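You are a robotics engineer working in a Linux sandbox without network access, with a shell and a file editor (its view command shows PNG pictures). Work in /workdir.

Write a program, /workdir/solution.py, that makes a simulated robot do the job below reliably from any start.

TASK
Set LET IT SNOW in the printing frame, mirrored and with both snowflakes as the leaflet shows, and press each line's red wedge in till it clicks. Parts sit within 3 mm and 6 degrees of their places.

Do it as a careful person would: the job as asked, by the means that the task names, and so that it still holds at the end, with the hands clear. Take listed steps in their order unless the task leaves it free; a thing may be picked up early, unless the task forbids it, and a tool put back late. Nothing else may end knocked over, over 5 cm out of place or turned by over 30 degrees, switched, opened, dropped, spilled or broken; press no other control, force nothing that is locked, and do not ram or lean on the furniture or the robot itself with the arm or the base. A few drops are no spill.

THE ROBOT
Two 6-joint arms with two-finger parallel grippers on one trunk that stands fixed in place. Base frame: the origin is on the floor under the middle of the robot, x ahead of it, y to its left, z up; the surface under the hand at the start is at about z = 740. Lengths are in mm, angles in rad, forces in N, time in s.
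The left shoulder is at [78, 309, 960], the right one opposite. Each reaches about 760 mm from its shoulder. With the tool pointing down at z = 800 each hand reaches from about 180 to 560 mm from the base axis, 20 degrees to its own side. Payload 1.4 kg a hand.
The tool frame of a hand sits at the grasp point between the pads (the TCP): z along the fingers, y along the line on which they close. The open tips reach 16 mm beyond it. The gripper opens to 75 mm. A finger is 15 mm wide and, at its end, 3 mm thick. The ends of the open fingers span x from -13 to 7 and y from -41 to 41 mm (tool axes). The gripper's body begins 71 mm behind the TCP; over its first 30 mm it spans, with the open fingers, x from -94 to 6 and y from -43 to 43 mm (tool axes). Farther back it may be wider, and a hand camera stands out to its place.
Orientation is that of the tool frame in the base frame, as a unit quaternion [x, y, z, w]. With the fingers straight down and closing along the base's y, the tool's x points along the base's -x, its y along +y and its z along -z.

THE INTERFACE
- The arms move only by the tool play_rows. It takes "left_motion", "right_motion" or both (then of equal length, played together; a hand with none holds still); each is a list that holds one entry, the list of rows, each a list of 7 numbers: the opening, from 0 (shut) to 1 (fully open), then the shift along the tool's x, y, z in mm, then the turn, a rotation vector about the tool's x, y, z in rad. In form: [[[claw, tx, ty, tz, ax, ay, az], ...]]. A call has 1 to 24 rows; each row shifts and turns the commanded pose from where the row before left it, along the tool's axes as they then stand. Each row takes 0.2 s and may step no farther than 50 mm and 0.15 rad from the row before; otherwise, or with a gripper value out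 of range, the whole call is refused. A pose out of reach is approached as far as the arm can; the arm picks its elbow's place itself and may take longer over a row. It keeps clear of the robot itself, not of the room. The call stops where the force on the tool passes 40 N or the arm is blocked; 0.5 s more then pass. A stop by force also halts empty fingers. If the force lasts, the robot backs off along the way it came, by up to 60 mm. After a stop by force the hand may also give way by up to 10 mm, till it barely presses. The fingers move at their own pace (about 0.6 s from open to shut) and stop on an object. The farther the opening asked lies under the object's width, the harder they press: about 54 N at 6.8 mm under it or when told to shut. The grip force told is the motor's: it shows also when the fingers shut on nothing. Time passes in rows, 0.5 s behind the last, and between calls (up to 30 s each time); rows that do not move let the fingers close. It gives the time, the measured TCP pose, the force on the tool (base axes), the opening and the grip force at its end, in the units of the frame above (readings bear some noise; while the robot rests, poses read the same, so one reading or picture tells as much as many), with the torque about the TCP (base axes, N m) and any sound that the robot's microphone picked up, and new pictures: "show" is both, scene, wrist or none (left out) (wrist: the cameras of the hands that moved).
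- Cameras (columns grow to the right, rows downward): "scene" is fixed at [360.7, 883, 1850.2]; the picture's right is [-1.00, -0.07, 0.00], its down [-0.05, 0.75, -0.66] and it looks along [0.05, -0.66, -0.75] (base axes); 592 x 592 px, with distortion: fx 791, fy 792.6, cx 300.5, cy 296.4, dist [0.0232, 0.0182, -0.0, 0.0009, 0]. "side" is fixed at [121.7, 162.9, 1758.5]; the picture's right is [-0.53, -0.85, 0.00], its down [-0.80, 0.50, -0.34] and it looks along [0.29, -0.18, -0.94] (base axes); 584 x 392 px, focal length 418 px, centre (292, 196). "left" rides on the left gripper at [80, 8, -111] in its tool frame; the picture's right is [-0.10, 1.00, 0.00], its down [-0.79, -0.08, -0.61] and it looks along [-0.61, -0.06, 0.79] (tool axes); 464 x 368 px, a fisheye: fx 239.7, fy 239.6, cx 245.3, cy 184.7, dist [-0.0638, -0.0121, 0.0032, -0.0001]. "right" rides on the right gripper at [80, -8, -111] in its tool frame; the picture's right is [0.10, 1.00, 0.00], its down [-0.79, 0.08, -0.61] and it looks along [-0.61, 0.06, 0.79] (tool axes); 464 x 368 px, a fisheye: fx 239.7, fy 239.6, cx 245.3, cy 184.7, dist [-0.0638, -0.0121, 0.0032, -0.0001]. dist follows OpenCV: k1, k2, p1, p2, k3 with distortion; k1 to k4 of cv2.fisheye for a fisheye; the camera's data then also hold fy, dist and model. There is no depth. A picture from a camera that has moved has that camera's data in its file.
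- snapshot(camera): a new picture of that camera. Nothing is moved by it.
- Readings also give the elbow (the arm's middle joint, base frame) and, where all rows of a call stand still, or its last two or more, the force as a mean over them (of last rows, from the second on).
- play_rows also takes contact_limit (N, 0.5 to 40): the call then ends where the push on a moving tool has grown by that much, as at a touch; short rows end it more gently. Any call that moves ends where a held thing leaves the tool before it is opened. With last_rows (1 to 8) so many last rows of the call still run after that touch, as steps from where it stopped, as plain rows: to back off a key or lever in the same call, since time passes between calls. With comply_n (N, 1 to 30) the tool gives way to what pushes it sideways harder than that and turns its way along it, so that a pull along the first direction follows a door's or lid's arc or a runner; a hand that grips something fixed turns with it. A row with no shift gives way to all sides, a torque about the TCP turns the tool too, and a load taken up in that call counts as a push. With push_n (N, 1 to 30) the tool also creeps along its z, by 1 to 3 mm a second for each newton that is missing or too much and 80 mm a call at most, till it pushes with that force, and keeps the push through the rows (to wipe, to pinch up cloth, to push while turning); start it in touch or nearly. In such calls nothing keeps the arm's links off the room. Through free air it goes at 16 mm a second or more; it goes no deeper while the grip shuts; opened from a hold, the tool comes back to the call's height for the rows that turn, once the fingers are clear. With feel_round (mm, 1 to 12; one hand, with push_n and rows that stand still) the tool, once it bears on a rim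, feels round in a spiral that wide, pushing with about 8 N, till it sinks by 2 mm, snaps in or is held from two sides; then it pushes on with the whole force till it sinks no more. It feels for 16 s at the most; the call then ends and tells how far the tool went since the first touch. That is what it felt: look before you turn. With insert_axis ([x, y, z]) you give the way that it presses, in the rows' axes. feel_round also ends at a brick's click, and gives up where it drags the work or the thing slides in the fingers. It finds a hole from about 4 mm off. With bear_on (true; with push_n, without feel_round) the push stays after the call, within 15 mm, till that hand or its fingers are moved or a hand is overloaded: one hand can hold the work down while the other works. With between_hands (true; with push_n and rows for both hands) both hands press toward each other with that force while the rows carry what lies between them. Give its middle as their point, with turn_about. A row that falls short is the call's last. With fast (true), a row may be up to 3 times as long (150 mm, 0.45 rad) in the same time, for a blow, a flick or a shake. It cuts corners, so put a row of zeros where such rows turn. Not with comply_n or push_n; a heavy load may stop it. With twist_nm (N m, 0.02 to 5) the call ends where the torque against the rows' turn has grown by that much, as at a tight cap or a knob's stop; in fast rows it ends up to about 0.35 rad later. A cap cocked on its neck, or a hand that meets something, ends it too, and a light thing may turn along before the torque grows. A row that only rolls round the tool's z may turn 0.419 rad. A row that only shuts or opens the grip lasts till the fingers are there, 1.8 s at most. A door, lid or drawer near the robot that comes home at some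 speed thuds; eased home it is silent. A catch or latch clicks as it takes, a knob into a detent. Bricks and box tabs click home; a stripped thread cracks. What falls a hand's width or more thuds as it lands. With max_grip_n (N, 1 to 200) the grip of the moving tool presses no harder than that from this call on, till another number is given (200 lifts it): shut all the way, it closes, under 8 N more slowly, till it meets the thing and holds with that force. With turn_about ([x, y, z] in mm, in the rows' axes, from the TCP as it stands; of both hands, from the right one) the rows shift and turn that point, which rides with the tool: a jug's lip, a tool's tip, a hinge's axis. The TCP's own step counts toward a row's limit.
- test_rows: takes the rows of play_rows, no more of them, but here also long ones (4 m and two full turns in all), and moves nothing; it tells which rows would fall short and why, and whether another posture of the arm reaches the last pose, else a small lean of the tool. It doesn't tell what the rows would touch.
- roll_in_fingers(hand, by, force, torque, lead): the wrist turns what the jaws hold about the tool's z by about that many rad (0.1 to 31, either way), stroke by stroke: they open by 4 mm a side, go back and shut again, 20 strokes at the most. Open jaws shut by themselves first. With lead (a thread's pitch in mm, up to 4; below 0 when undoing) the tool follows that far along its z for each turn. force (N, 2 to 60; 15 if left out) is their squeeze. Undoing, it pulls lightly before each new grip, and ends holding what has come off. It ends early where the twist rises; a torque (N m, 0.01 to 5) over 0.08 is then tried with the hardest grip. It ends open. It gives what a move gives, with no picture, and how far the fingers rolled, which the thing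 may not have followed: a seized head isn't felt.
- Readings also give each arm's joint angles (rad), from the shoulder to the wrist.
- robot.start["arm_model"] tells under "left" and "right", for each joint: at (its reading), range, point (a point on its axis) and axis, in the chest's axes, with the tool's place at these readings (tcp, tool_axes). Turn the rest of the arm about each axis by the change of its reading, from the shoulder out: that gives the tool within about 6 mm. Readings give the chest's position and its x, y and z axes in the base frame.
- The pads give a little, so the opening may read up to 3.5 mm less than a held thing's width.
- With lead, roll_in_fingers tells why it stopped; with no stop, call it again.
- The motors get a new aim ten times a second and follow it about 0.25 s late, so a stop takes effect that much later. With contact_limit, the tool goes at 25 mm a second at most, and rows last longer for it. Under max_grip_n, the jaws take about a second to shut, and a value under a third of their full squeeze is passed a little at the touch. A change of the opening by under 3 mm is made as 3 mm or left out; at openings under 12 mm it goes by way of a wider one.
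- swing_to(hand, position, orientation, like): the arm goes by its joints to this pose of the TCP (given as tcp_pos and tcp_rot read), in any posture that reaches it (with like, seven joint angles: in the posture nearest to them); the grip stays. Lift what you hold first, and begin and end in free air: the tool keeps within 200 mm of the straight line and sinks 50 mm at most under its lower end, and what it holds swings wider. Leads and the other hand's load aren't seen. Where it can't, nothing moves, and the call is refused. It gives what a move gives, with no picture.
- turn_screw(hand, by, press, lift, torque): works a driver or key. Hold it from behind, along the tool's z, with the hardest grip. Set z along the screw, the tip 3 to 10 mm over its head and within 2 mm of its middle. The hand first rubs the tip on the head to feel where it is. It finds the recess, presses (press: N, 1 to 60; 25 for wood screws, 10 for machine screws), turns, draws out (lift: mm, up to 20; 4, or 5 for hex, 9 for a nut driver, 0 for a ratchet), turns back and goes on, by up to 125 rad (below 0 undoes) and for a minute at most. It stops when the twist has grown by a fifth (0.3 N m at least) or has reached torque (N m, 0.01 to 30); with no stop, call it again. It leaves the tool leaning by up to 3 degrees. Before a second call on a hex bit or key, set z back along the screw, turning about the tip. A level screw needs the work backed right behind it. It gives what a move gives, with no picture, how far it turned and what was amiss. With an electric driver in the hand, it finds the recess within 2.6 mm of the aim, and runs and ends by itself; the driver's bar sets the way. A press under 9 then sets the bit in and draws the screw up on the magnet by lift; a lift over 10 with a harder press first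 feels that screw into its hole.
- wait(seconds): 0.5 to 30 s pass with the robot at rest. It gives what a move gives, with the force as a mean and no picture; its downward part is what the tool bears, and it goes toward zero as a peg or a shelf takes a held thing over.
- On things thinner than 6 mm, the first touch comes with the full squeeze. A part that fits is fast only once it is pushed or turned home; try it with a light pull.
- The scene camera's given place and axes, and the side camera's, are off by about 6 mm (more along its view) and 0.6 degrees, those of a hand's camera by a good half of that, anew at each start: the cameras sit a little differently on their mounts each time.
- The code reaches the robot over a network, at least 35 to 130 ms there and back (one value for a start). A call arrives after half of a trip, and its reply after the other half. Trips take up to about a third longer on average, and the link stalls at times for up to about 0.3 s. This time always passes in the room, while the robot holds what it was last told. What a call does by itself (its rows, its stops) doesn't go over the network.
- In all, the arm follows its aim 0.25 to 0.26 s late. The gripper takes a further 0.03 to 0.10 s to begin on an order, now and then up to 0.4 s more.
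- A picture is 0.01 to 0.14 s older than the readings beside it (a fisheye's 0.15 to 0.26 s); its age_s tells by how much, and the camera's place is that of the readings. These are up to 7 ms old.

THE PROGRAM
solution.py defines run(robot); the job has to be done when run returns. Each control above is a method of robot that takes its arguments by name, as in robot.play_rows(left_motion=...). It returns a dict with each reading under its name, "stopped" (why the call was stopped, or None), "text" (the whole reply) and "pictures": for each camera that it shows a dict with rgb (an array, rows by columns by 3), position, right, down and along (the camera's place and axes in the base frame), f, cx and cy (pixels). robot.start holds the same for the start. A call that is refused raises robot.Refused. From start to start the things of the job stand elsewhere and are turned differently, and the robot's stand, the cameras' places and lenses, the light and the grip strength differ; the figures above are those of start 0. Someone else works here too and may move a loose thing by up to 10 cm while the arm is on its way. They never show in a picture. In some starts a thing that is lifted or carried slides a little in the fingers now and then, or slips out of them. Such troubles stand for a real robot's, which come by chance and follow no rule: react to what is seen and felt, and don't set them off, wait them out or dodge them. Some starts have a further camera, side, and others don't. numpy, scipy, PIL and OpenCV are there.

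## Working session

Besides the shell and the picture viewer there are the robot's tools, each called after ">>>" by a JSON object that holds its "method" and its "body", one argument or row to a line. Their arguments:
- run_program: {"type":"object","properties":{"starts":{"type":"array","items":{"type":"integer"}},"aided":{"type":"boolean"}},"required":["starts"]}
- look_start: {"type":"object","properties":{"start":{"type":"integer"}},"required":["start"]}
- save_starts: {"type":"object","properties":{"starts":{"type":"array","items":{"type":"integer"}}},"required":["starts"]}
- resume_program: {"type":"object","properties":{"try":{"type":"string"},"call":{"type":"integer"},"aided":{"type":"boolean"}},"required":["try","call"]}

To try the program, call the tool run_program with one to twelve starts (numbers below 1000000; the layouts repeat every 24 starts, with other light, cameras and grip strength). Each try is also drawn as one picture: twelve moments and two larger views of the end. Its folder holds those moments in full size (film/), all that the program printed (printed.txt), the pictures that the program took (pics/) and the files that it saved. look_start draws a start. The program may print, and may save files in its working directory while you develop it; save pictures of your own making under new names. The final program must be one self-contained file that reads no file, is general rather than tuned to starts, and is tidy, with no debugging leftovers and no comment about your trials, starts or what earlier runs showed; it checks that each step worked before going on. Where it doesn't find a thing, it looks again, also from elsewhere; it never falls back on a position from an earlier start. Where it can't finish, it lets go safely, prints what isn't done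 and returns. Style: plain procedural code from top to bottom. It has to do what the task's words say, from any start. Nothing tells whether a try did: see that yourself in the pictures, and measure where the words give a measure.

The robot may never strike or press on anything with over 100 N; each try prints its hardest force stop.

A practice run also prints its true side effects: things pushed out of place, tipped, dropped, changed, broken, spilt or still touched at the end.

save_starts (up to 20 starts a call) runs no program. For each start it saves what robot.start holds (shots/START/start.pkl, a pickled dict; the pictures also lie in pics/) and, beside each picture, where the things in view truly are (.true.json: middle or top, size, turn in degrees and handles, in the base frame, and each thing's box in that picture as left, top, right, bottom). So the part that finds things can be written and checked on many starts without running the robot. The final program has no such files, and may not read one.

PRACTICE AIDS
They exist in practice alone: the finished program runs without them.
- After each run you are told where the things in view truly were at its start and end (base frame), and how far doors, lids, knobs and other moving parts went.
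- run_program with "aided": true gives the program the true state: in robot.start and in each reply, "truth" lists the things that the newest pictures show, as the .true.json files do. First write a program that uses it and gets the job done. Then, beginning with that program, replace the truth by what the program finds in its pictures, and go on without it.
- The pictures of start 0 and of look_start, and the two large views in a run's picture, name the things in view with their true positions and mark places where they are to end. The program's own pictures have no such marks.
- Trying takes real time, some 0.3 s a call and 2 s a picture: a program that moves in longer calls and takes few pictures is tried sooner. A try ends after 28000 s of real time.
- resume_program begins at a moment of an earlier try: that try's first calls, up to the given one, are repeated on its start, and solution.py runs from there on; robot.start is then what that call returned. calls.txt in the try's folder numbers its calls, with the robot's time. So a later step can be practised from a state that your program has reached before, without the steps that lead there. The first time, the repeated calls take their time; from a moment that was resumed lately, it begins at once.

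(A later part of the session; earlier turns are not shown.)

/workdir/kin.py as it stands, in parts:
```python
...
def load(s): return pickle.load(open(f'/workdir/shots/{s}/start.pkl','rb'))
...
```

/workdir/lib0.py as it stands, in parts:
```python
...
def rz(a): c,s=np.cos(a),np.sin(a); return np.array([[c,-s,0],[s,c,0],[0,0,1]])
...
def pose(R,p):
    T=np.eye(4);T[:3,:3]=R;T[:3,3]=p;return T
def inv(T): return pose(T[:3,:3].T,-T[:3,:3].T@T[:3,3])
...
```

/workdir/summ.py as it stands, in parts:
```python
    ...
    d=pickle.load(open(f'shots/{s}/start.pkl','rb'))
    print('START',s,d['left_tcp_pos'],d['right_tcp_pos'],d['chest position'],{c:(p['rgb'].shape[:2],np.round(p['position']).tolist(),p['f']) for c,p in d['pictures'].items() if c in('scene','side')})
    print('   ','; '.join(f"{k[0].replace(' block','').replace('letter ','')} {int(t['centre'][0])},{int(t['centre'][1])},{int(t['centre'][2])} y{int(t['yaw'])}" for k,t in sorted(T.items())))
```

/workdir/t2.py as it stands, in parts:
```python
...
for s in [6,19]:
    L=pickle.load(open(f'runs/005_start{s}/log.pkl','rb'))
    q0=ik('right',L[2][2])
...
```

View /workdir/v/a.png

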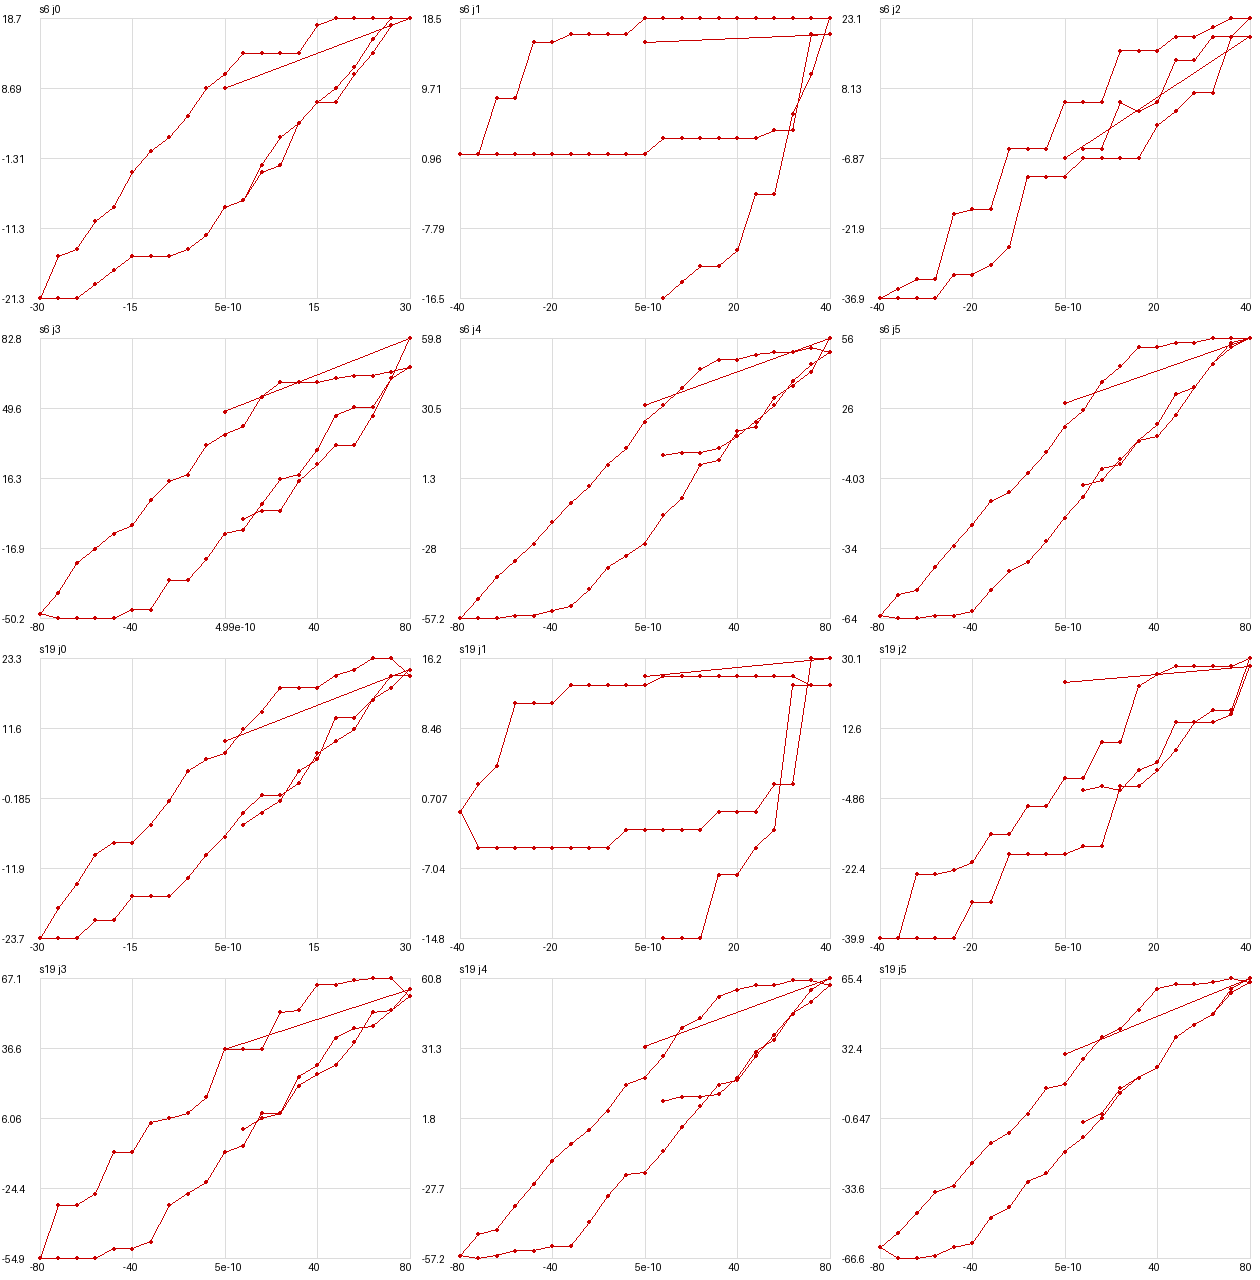

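```bash
cd /workdir; cat > vis0.py <<'E'
from lib0 import *
def campose(pic): return pose(np.array([pic['right'],pic['down'],pic['along']]).T,pic['position'])
def project(pic,P):
    x,y,z=P[...,0],P[...,1],P[...,2]
    if pic.get('model')=='fisheye':
        r=np.hypot(x,y)+1e-9;t=np.arctan2(r,z);k=pic['dist'];t2=t*t
        s=t*(1+t2*(k[0]+t2*(k[1]+t2*(k[2]+t2*k[3]))))/r;a,b=x*s,y*s
    else:
        a,b=x/z,y/z
        if 'dist' in pic:
            k=pic['dist'];r2=a*a+b*b;g=1+r2*(k[0]+r2*(k[1]+r2*k[4]))
            a,b=a*g+2*k[2]*a*b+k[3]*(r2+2*a*a),b*g+k[2]*(r2+2*b*b)+2*k[3]*a*b
    return np.stack([pic['cx']+pic['f']*a,pic['cy']+pic.get('fy',pic['f'])*b],-1)
def unproject(pic,uv):
    uv=np.asarray(uv,float);a=(uv[...,0]-pic['cx'])/pic['f'];b=(uv[...,1]-pic['cy'])/pic.get('fy',pic['f'])
    d=np.hypot(a,b)+1e-9;t=d.copy();k=pic['dist']
    for _ in range(20): t2=t*t;t=d/(1+t2*(k[0]+t2*(k[1]+t2*(k[2]+t2*k[3]))))
    return np.stack([a/d*np.sin(t),b/d*np.sin(t),np.cos(t)],-1)
def apply(T,P): return P@T[:3,:3].T+T[:3,3]
def sample(img,uv):
    return cv2.remap(img,uv[...,0].astype(np.float32),uv[...,1].astype(np.float32),cv2.INTER_CUBIC)
def rectify(pic,T,x0,x1,y0,y1,z,res):
    X,Y=np.meshgrid(np.arange(x0,x1+1e-6,res),np.arange(y1,y0-1e-6,-res))
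    return sample(pic['rgb'],project(pic,apply(T,np.stack([X,Y,X*0+z],-1))))
def twist(d): return pose(Rot.from_rotvec(d[3:]).as_matrix(),d[:3])
E
cat > t3.py <<'E'
from vis0 import *
from PIL import Image
L=pickle.load(open('runs/005_start19/log.pkl','rb'))
F=pose(rz(np.radians(-177)),[396,-56,757])
ims=[]
V=[e for e in L if e[0] in('view','claw')]
for e in V[:12]:
    ims.append(e[3]['pictures']['right']['rgb'])
Image.fromarray(np.vstack([np.hstack(ims[i*4:i*4+4]) for i in range(3)])).save('v/a.png')
E
python3 t3.py
```

```text
(no output)
```

View /workdir/v/a.png

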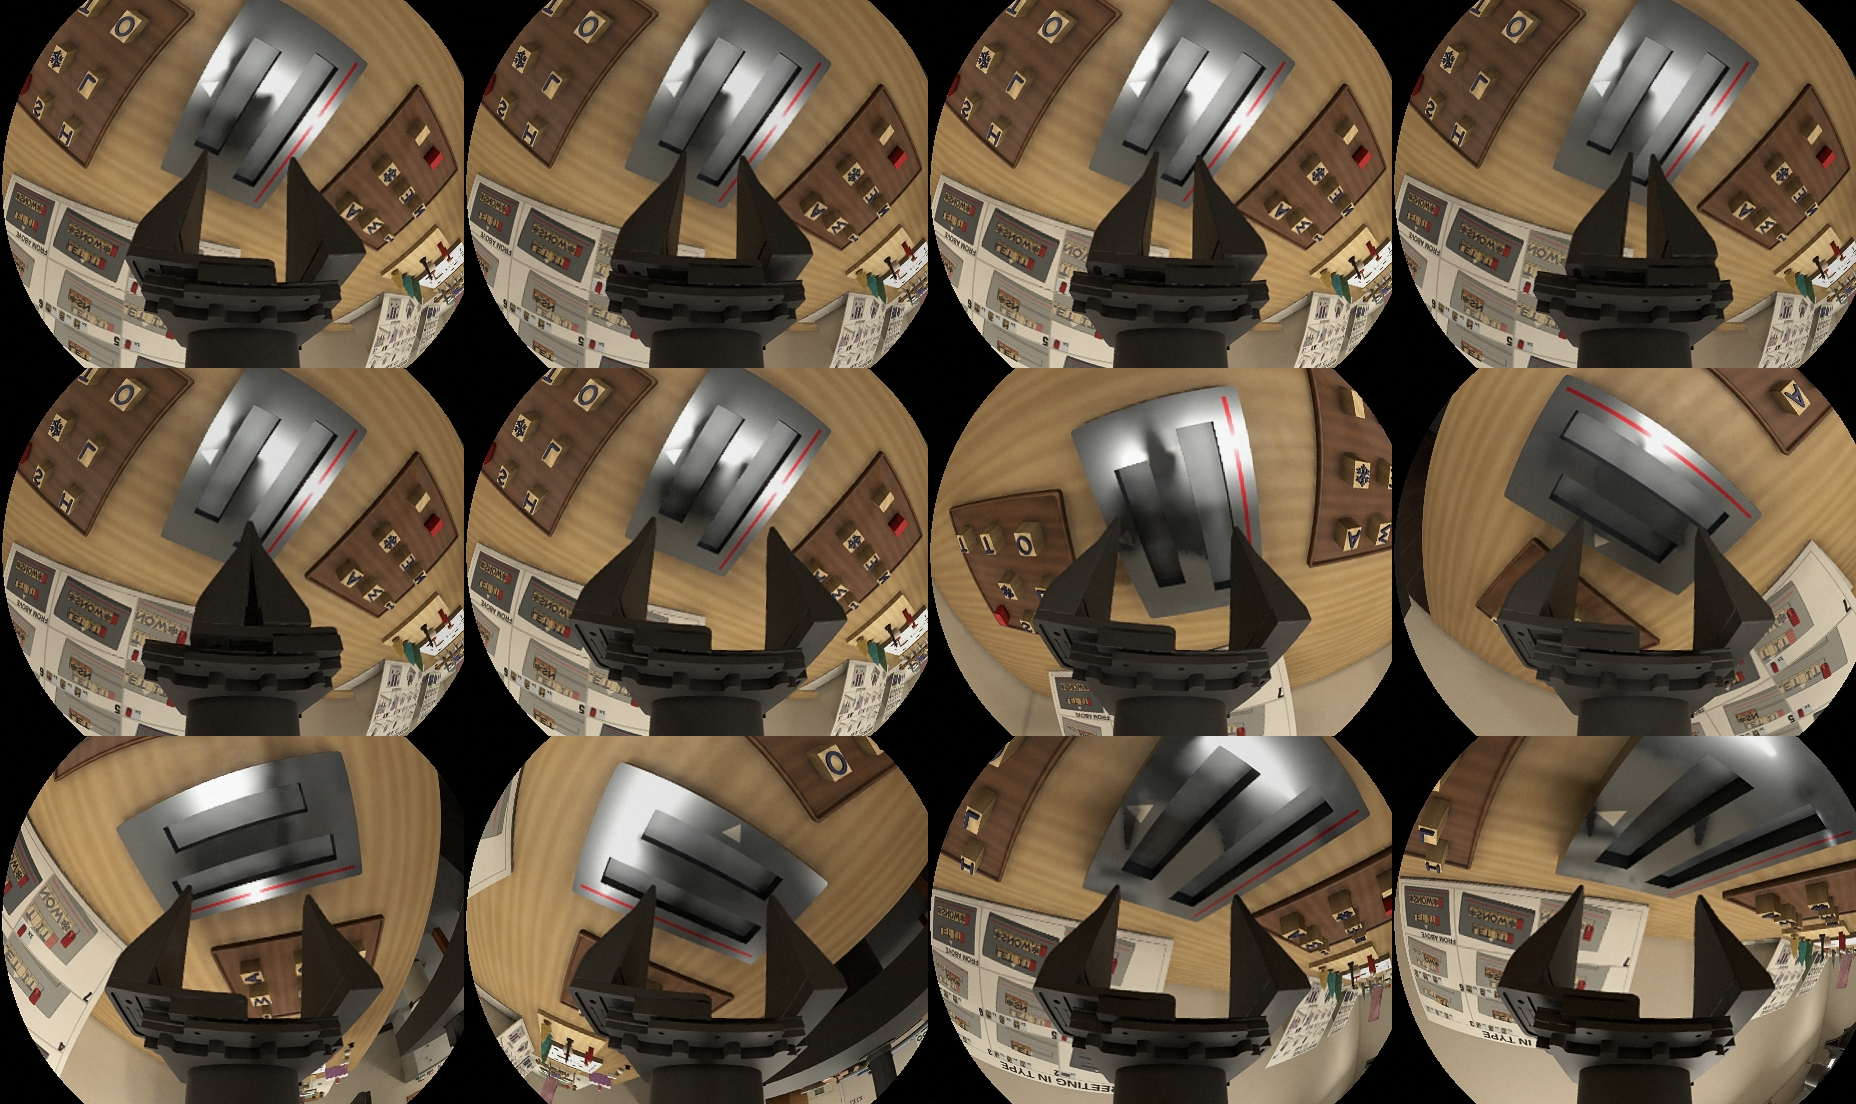

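```bash
cd /workdir; cat > t4.py <<'E'
from vis0 import *
from PIL import Image
from scipy.optimize import least_squares
np.set_printoptions(precision=2,suppress=True,linewidth=150)
L=pickle.load(open('runs/005_start19/log.pkl','rb'))
F=pose(rz(np.radians(-177)),[396,-56,757])
V=[e for e in L if e[0] in('view','claw')]
pic=V[8][3]['pictures']['right']
uv=np.array([[116,829-736],[344,752-736],[362,874-736]],float)
C=np.array([[95,57.5,0],[-95,57.5,0],[-95,-57.5,0],[95,-57.5,0]])
T0=inv(campose(pic))@F
print(project(pic,apply(T0,C)))
C=C[[1,0,3]]
r=least_squares(lambda d:np.r_[(project(pic,apply(T0@twist(d),C))-uv).ravel(),d[3:]*3],np.zeros(6));print(r.x,r.fun)
im=rectify(pic,T0@twist(r.x),-110,110,-70,70,0,.2)
Image.fromarray(im).save('v/a.png')
E
python3 t4.py
```

```text
[[338.6    9.25]
 [110.13  88.63]
 [168.81 188.86]
 [362.46 136.73]]
[ 1.84 -6.12 -4.63  0.08 -0.03  0.  ] [-0.02 -0.01 -0.02  0.03  0.04 -0.01  0.25 -0.09  0.01]
```

View /workdir/v/a.png

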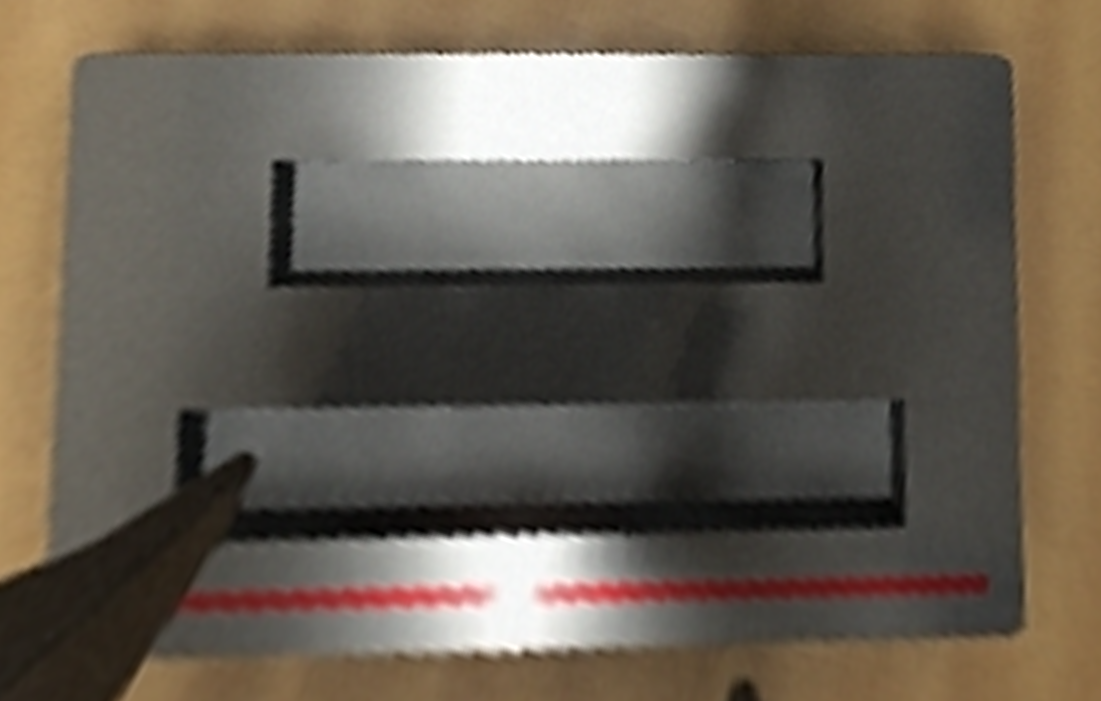

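```bash
cd /workdir; cat > vis1.py <<'E'
from vis0 import *
from scipy.ndimage import gaussian_filter1d
def unproject(pic,uv):
    a=(uv[...,0]-pic['cx'])/pic['f'];b=(uv[...,1]-pic['cy'])/pic['fy'];d=np.hypot(a,b)+1e-9
    t=np.linspace(0,1.6,400);k=pic['dist'];t2=t*t
    t=np.interp(d,t*(1+t2*(k[0]+t2*(k[1]+t2*(k[2]+t2*k[3])))),t)
    return np.stack([a/d*np.sin(t),b/d*np.sin(t),np.cos(t)],-1)
def cast_box(o,d,lo,hi):
    a,b=(lo-o)/d,(hi-o)/d;near=np.minimum(a,b);t=near.max(-1)
    return np.where((t<=np.maximum(a,b).min(-1))&(t>0),t,np.inf),near.argmax(-1)
G=dict(L=95,W=57.5,H=17,y1=24,y2=-24,w=12.5,l1=55,l2=71.5,x1=0,x2=0,dep=12,ry=-48.5,rw=1.75,rl=85,ty0=43,ty1=54,tw=7)
def frame_cast(o,d,g):
    t,ax=cast_box(o,d,np.array([-g['L'],-g['W'],-g['H']]),np.array([g['L'],g['W'],0]))
    hit=np.isfinite(t);lab=np.where(hit,1+ax,0);p=o+d*np.where(hit,t,0)[...,None];top=lab==3
    lab[top&(abs(p[...,1]-g['ry'])<g['rw'])&(abs(p[...,0])<g['rl'])]=4
    lab[top&(p[...,1]>g['ty0'])&(abs(p[...,0])<g['tw']*(g['ty1']-p[...,1])/(g['ty1']-g['ty0']))]=5
    for x,y,l in((g['x1'],g['y1'],g['l1']),(g['x2'],g['y2'],g['l2'])):
        m=top&(abs(p[...,0]-x)<l)&(abs(p[...,1]-y)<g['w'])
        far=np.maximum(([x-l,y-g['w'],-g['dep']]-o)/d[m],([x+l,y+g['w'],1]-o)/d[m])
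        t[m]=far.min(-1);lab[m]=np.where(far.argmin(-1)==2,7,6)
    return t,lab
def ring(x,y,a,b,z): return [(x-a,y-b,z),(x+a,y-b,z),(x+a,y+b,z),(x-a,y+b,z),(x-a,y-b,z)]
def frame_lines(g):
    return [ring(0,0,g['L'],g['W'],0),ring(0,0,g['L'],g['W'],-g['H']),ring(g['x1'],g['y1'],g['l1'],g['w'],0),ring(g['x2'],g['y2'],g['l2'],g['w'],0),
      ring(g['x1'],g['y1'],g['l1'],g['w'],-g['dep']),ring(g['x2'],g['y2'],g['l2'],g['w'],-g['dep']),ring(0,g['ry'],g['rl'],g['rw'],0),
      [(-g['tw'],g['ty0'],0),(g['tw'],g['ty0'],0),(0,g['ty1'],0),(-g['tw'],g['ty0'],0)]]
def edge_points(lines,step,counts=None):
    P=[];D=[];C=[]
    for line in lines:
        line=np.array(line,float)
        for a,b in zip(line[:-1],line[1:]):
            l=np.linalg.norm(b-a);n=max(1,int(l/step)) if counts is None else counts[len(C)];C.append(n)
            P.append(a+(b-a)*((np.arange(n)+.5)/n)[:,None]);D.append(np.tile((b-a)/l,(n,1)))
    return np.vstack(P),np.vstack(D),C
def strips(pic,T,P,D,cast,free,reach,blur=.9):
    img=pic['rgb'].astype(np.float32);C=inv(T);o=C[:3,3]
    uv=project(pic,apply(T,P));tn=project(pic,apply(T,P+.1*D))-uv;tn/=np.linalg.norm(tn,axis=1)[:,None]+1e-9;n=tn[:,::-1]*[1,-1]
    dist=np.linalg.norm(P-o,axis=1);ok=cast(o,(P-o)/dist[:,None])[0]>dist-1.0
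    for e in(-reach-4,0,reach+4): ok&=cv2.remap(free,*(uv+e*n).T[:,None].astype(np.float32),cv2.INTER_NEAREST)[0]>0
    idx=np.nonzero(ok)[0];uv,n,tn=uv[ok],n[ok],tn[ok]
    f=np.arange(-36,37)/6
    lab=cast(o,unproject(pic,uv[:,None]+f[:,None]*n[:,None])@C[:3,:3].T)[1]
    run=np.c_[np.zeros(len(lab),int),np.cumsum(lab[:,1:]!=lab[:,:-1],1)];run=np.clip(run-run[:,36:37]+2,0,4)
    B=gaussian_filter1d((run[:,:,None]==np.arange(5)).astype(float),blur*6,axis=1,mode='nearest')[:,9:-9:3]
    x=f[9:-9:3];w=np.cos(x/5.5*np.pi/2)**2;w/=w.sum();sw=np.sqrt(w)
    B=(B-(B*w[:,None]).sum(1,keepdims=True))*sw[:,None]
    s=np.arange(-2*reach-9,2*reach+10)/2
    I=sum(sample(img,uv[:,None]+s[:,None]*n[:,None]+k*tn[:,None]) for k in(-1.5,-.5,.5,1.5))/4
    I=np.lib.stride_tricks.sliding_window_view(I,len(x),axis=1)
    I=(I-(I*w).sum(-1,keepdims=True))*sw
    b=np.einsum('nscl,nlk->nsck',I,B,optimize=True)
    Gm=np.linalg.inv(np.einsum('nlk,nlj->nkj',B,B)+.002*np.eye(5))
    score=np.einsum('nsck,nkj,nscj->ns',b,Gm,b,optimize=True)/((I*I).sum((2,3))+30)
    return idx,uv,n,s[9:-9],score
def solve(pic,T,P,uv,n,s,score,sig,Wp=None,Tp=None):
    for sg in sig:
        u=project(pic,apply(T,P));cur=((u-uv)*n).sum(1)
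        J=np.stack([((project(pic,apply(T@twist(np.eye(6)[i]*1e-4),P))-u)*n).sum(1)/1e-4 for i in range(6)],1)
        like=np.exp(12*(score-1))*np.exp(-.5*((s-cur[:,None])/sg)**2)
        tot=like.sum(1)+1e-12;tgt=(like*s).sum(1)/tot;w=tot/(tot+.05)
        H=J.T@(J*w[:,None]);g=J.T@(w*(tgt-cur))
        T=T@twist(np.linalg.solve(H+1e-6*np.eye(6),g))
    return T,tgt-cur,w
def free_mask(pic,width):
    h,w=pic['rgb'].shape[:2];v,u=np.mgrid[:h,:w]
    m=(np.hypot(u-pic['cx'],v-pic['cy'])<228).astype(np.uint8)
    g=width*.75
    for s in(-1,1): cv2.fillPoly(m,[np.int32([[245+s*(g-10),146],[245+s*(g+10),146],[245+s*(g+95),250],[245+s*(g+70),330],[245+s*(g-10),330]])],0)
    m[255:]=0;m[:2]=0;m[:,:2]=0;m[:,-2:]=0
    return m
def fit_frame(pic,T,width,g=G,reaches=(14,8,4,2)):
    P,D,_=edge_points(frame_lines(g),3.5);free=free_mask(pic,width)
    for r in reaches:
        idx,uv,n,s,score=strips(pic,T,P,D,lambda o,d:frame_cast(o,d,g),free,r)
        T,res,w=solve(pic,T,P[idx],uv,n,s,score,np.geomspace(r*.7,max(r*.2,.8),8))
    return T,res,w,idx,uv,n
def overlay(pic,T,P,k=3):
    im=cv2.resize(pic['rgb'],None,fx=k,fy=k,interpolation=cv2.INTER_CUBIC)
    for u in project(pic,apply(T,P)): cv2.circle(im,tuple(np.int32((u*k+(k-1)/2)*16)),16,(0,255,0),-1,cv2.LINE_AA,4)
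    return im
E
cat > t5.py <<'E'
from vis1 import *
from PIL import Image
import time
np.set_printoptions(precision=2,suppress=True,linewidth=150)
L=pickle.load(open('runs/005_start19/log.pkl','rb'))
F=pose(rz(np.radians(-177)),[396,-56,757])
V=[e for e in L if e[0] in('view','claw')]
P,D,_=edge_points(frame_lines(G),3.5);ims=[]
for e in V[4:]:
    pic=e[3]['pictures']['right'];T0=inv(campose(pic))@F;t=time.time()
    T,res,w,idx,uv,n=fit_frame(pic,T0,e[3]['right_width'],reaches=(20,14,8,4,2))
    E=F@inv(T)@inv(campose(pic))
    print(apply(E,np.array(e[3]['right_tcp_pos']))-e[3]['right_tcp_pos'],np.degrees(Rot.from_matrix(E[:3,:3]).as_rotvec()),len(w),w.mean(),np.sqrt((res**2*w).sum()/w.sum()),time.time()-t)
    ims.append(overlay(pic,T,P[idx],2)[:500,160:800])
Image.fromarray(np.vstack([np.hstack(ims[i*3:i*3+3]) for i in range(3)])).save('v/a.png')
E
python3 t5.py
```

```text
[-0.1  -6.27  4.82] [1.56 0.61 0.71] 434 0.8718769224957282 0.32444715521768036 0.2744119167327881
[-0.17 -5.48  4.59] [1.48 0.79 0.97] 485 0.8348020262057021 0.327786169144936 0.26337194442749023
[-4.02 -4.31  5.29] [0.96 0.99 1.19] 398 0.7614032939064133 0.3943671208918718 0.18033933639526367
[-4.44 -0.39  5.87] [-0.13  0.66  1.18] 531 0.8146624503956682 0.34873183862106644 0.2749354839324951
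[ 2.63 -6.14  4.12] [ 1.22  0.67 -0.02] 522 0.8701072351238026 0.2937733081476666 0.2705509662628174
[ 2.79 -3.44  3.4 ] [0.52 0.87 0.02] 490 0.8875219949835084 0.2849613083912276 0.26295995712280273
[-4.61 -6.4   2.95] [0.04 0.7  2.06] 471 0.8851267520725931 0.38509317729923825 0.24834060668945312
[-4.89 -9.34  0.88] [-0.45  0.68  1.62] 470 0.8146368416752853 0.42056969020705615 0.24811100959777832
[ 1.58 -6.5   6.63] [0.77 0.21 0.69] 434 0.8796029758861845 0.3040877131236827 0.19849348068237305
```

View /workdir/v/a.png

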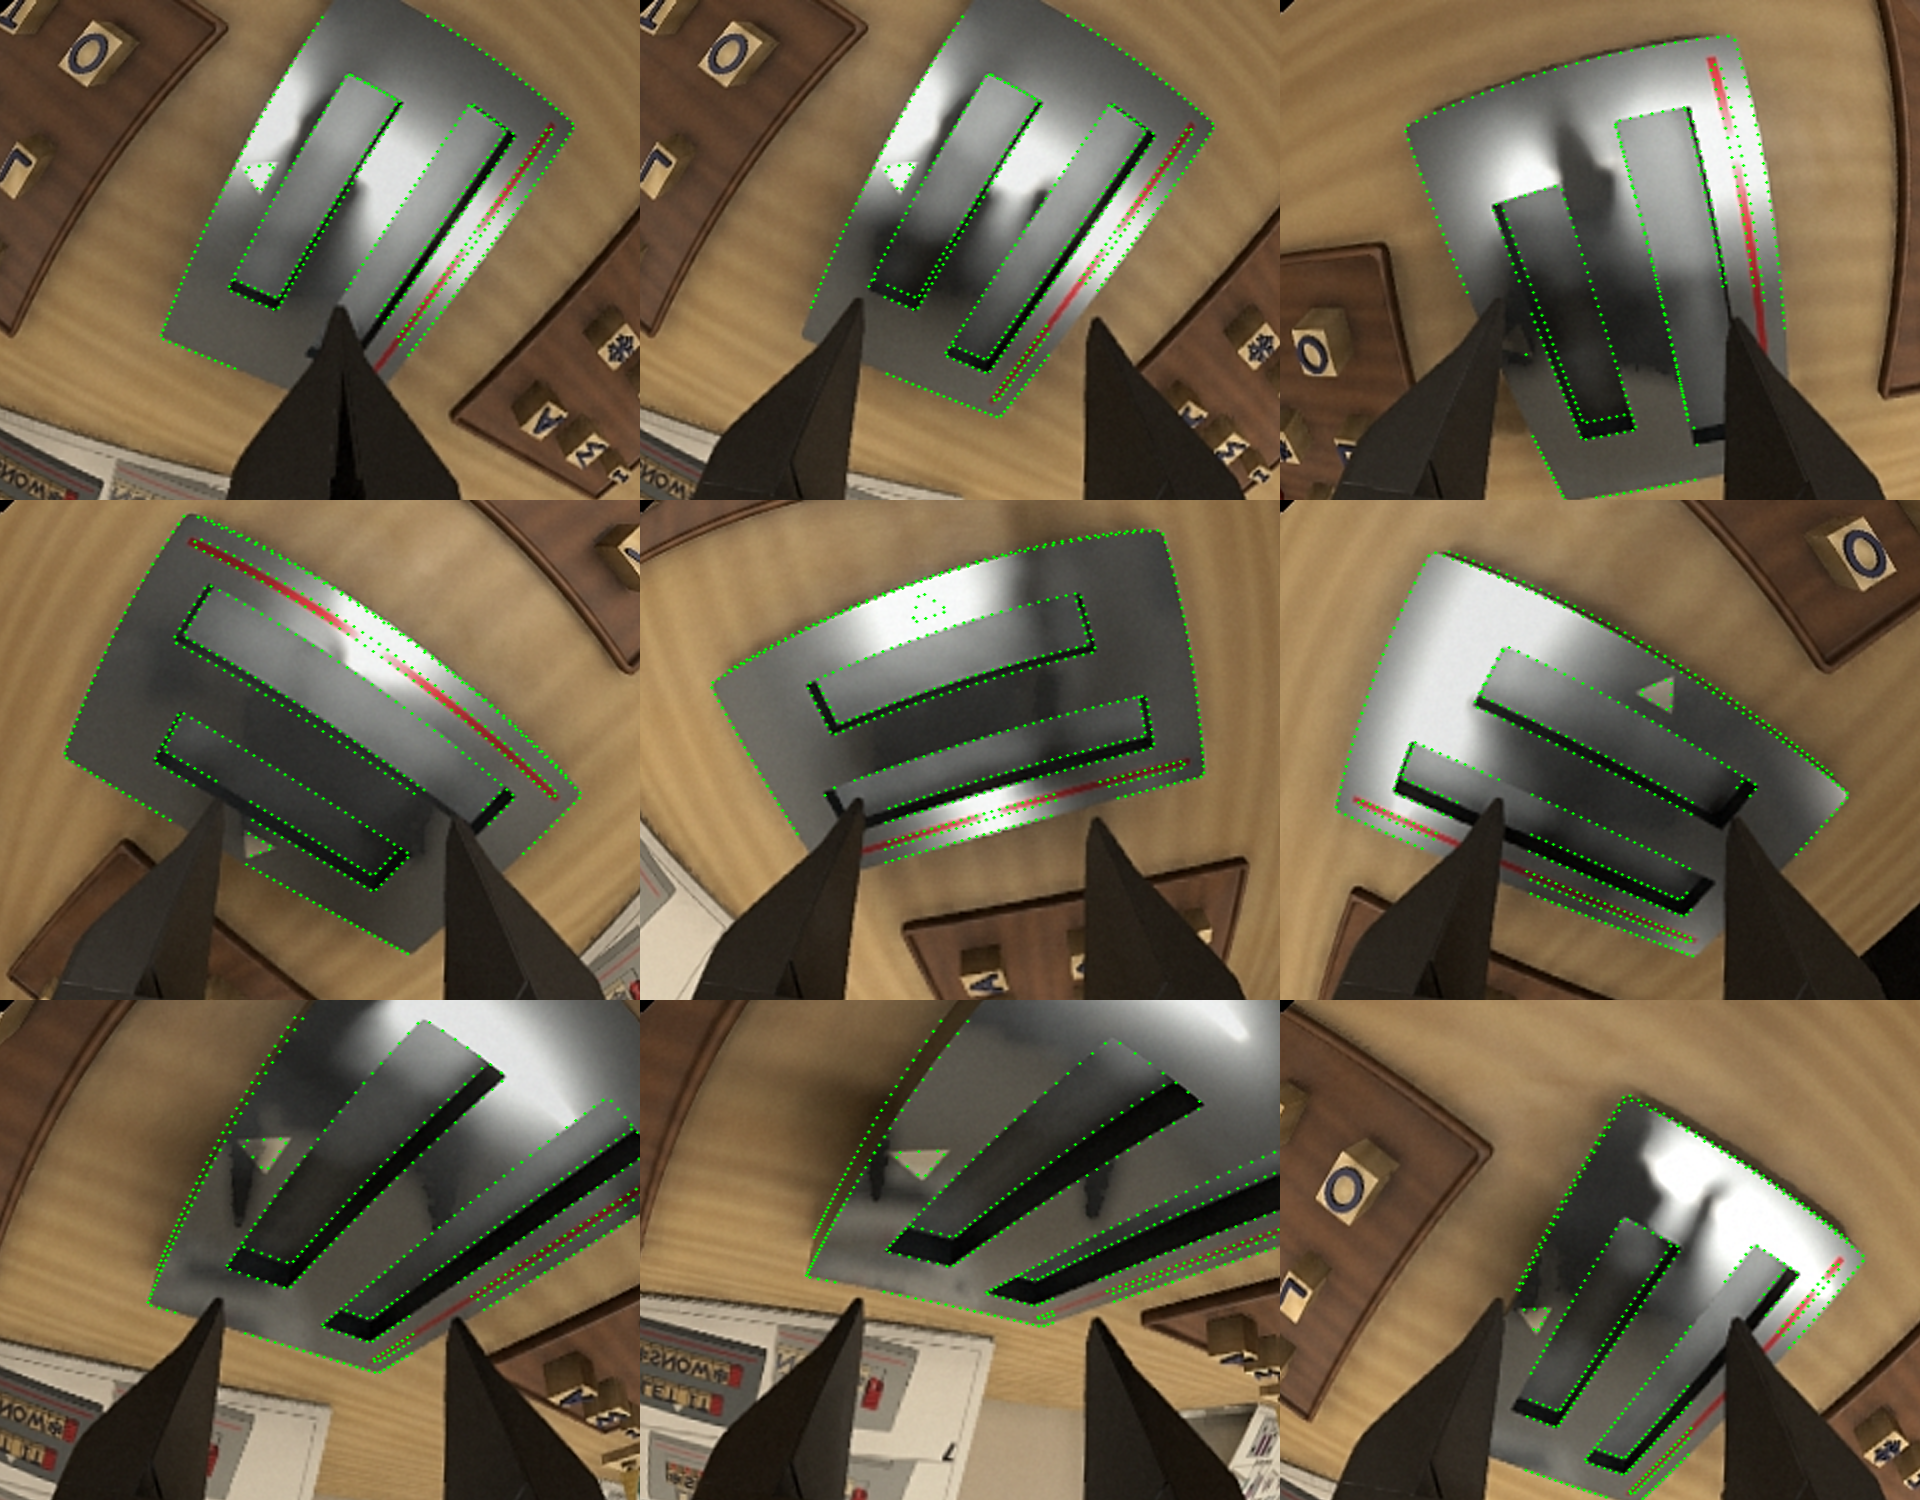

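```bash
cd /workdir; cat > t6.py <<'E'
from vis1 import *
np.set_printoptions(precision=2,suppress=True,linewidth=170)
V=[]
for s,F in [(19,pose(rz(np.radians(-177)),[396,-56,757])),(6,pose(rz(np.radians(-168)),[478,-16,757]))]:
    L=pickle.load(open(f'runs/005_start{s}/log.pkl','rb'))
    for e in [e for e in L if e[0] in('view',)]:
        pic=e[3]['pictures']['right'];T=fit_frame(pic,inv(campose(pic))@F,e[3]['right_width'],reaches=(20,14,8,4,2));print(s,T[2].mean())
        if T[2].mean()>.7: V.append([pic,T[0],e[3]['right_width']])
g=dict(G);keys=[k for k in g if k not in('L',)];C=edge_points(frame_lines(g),3.5)[2]
for it in range(6):
    A=np.zeros((len(keys),len(keys)));b=np.zeros(len(keys));P,D,_=edge_points(frame_lines(g),0,C);rr=[]
    for v in V:
        pic,T,wd=v
        idx,uv,n,s,score=strips(pic,T,P,D,lambda o,d:frame_cast(o,d,g),free_mask(pic,wd),2)
        T,res,w=solve(pic,T,P[idx],uv,n,s,score,[1.2]*6);v[1]=T;rr.append(np.sqrt((res**2*w).sum()/w.sum()))
        u=project(pic,apply(T,P[idx]))
        J=np.stack([((project(pic,apply(T@twist(np.eye(6)[i]*1e-4),P[idx]))-u)*n).sum(1)/1e-4 for i in range(6)],1)*np.sqrt(w)[:,None]
        K=np.stack([((project(pic,apply(T,edge_points(frame_lines({**g,k:g[k]+1e-3}),0,C)[0][idx]))-u)*n).sum(1)/1e-3 for k in keys],1)*np.sqrt(w)[:,None]
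        K=K-J@np.linalg.lstsq(J,K,rcond=None)[0];A+=K.T@K;b+=K.T@(res*np.sqrt(w))
    d=np.linalg.solve(A+1e-3*np.eye(len(keys)),b)
    for k,x in zip(keys,d): g[k]+=x
    print(np.mean(rr))
print({k:round(float(v),2) for k,v in g.items()})
E
python3 t6.py
```

```text
19 0.7614032939064133
19 0.8146624503956682
19 0.8701072351238026
19 0.8875219949835084
19 0.8851267520725931
19 0.8146368416752853
19 0.8796029758861845
6 0.6358058310420788
6 0.786732192057131
6 0.8406863181905956
6 0.9091134893770644
6 0.8357810397702203
6 0.8357891369551818
6 0.555953078039391
0.4172717993128426
0.23137045387711083
0.20908820402794395
0.20812508130729146
0.20903300909187003
0.20973172250725433
{'L': 95.0, 'W': 57.42, 'H': 18.69, 'y1': 24.06, 'y2': -23.92, 'w': 12.3, 'l1': 55.15, 'l2': 71.43, 'x1': 0.03, 'x2': -0.03, 'dep': 10.85, 'ry': -47.29, 'rw': 1.83, 'rl': 87.8, 'ty0': 42.38, 'ty1': 55.15, 'tw': 8.05}
```

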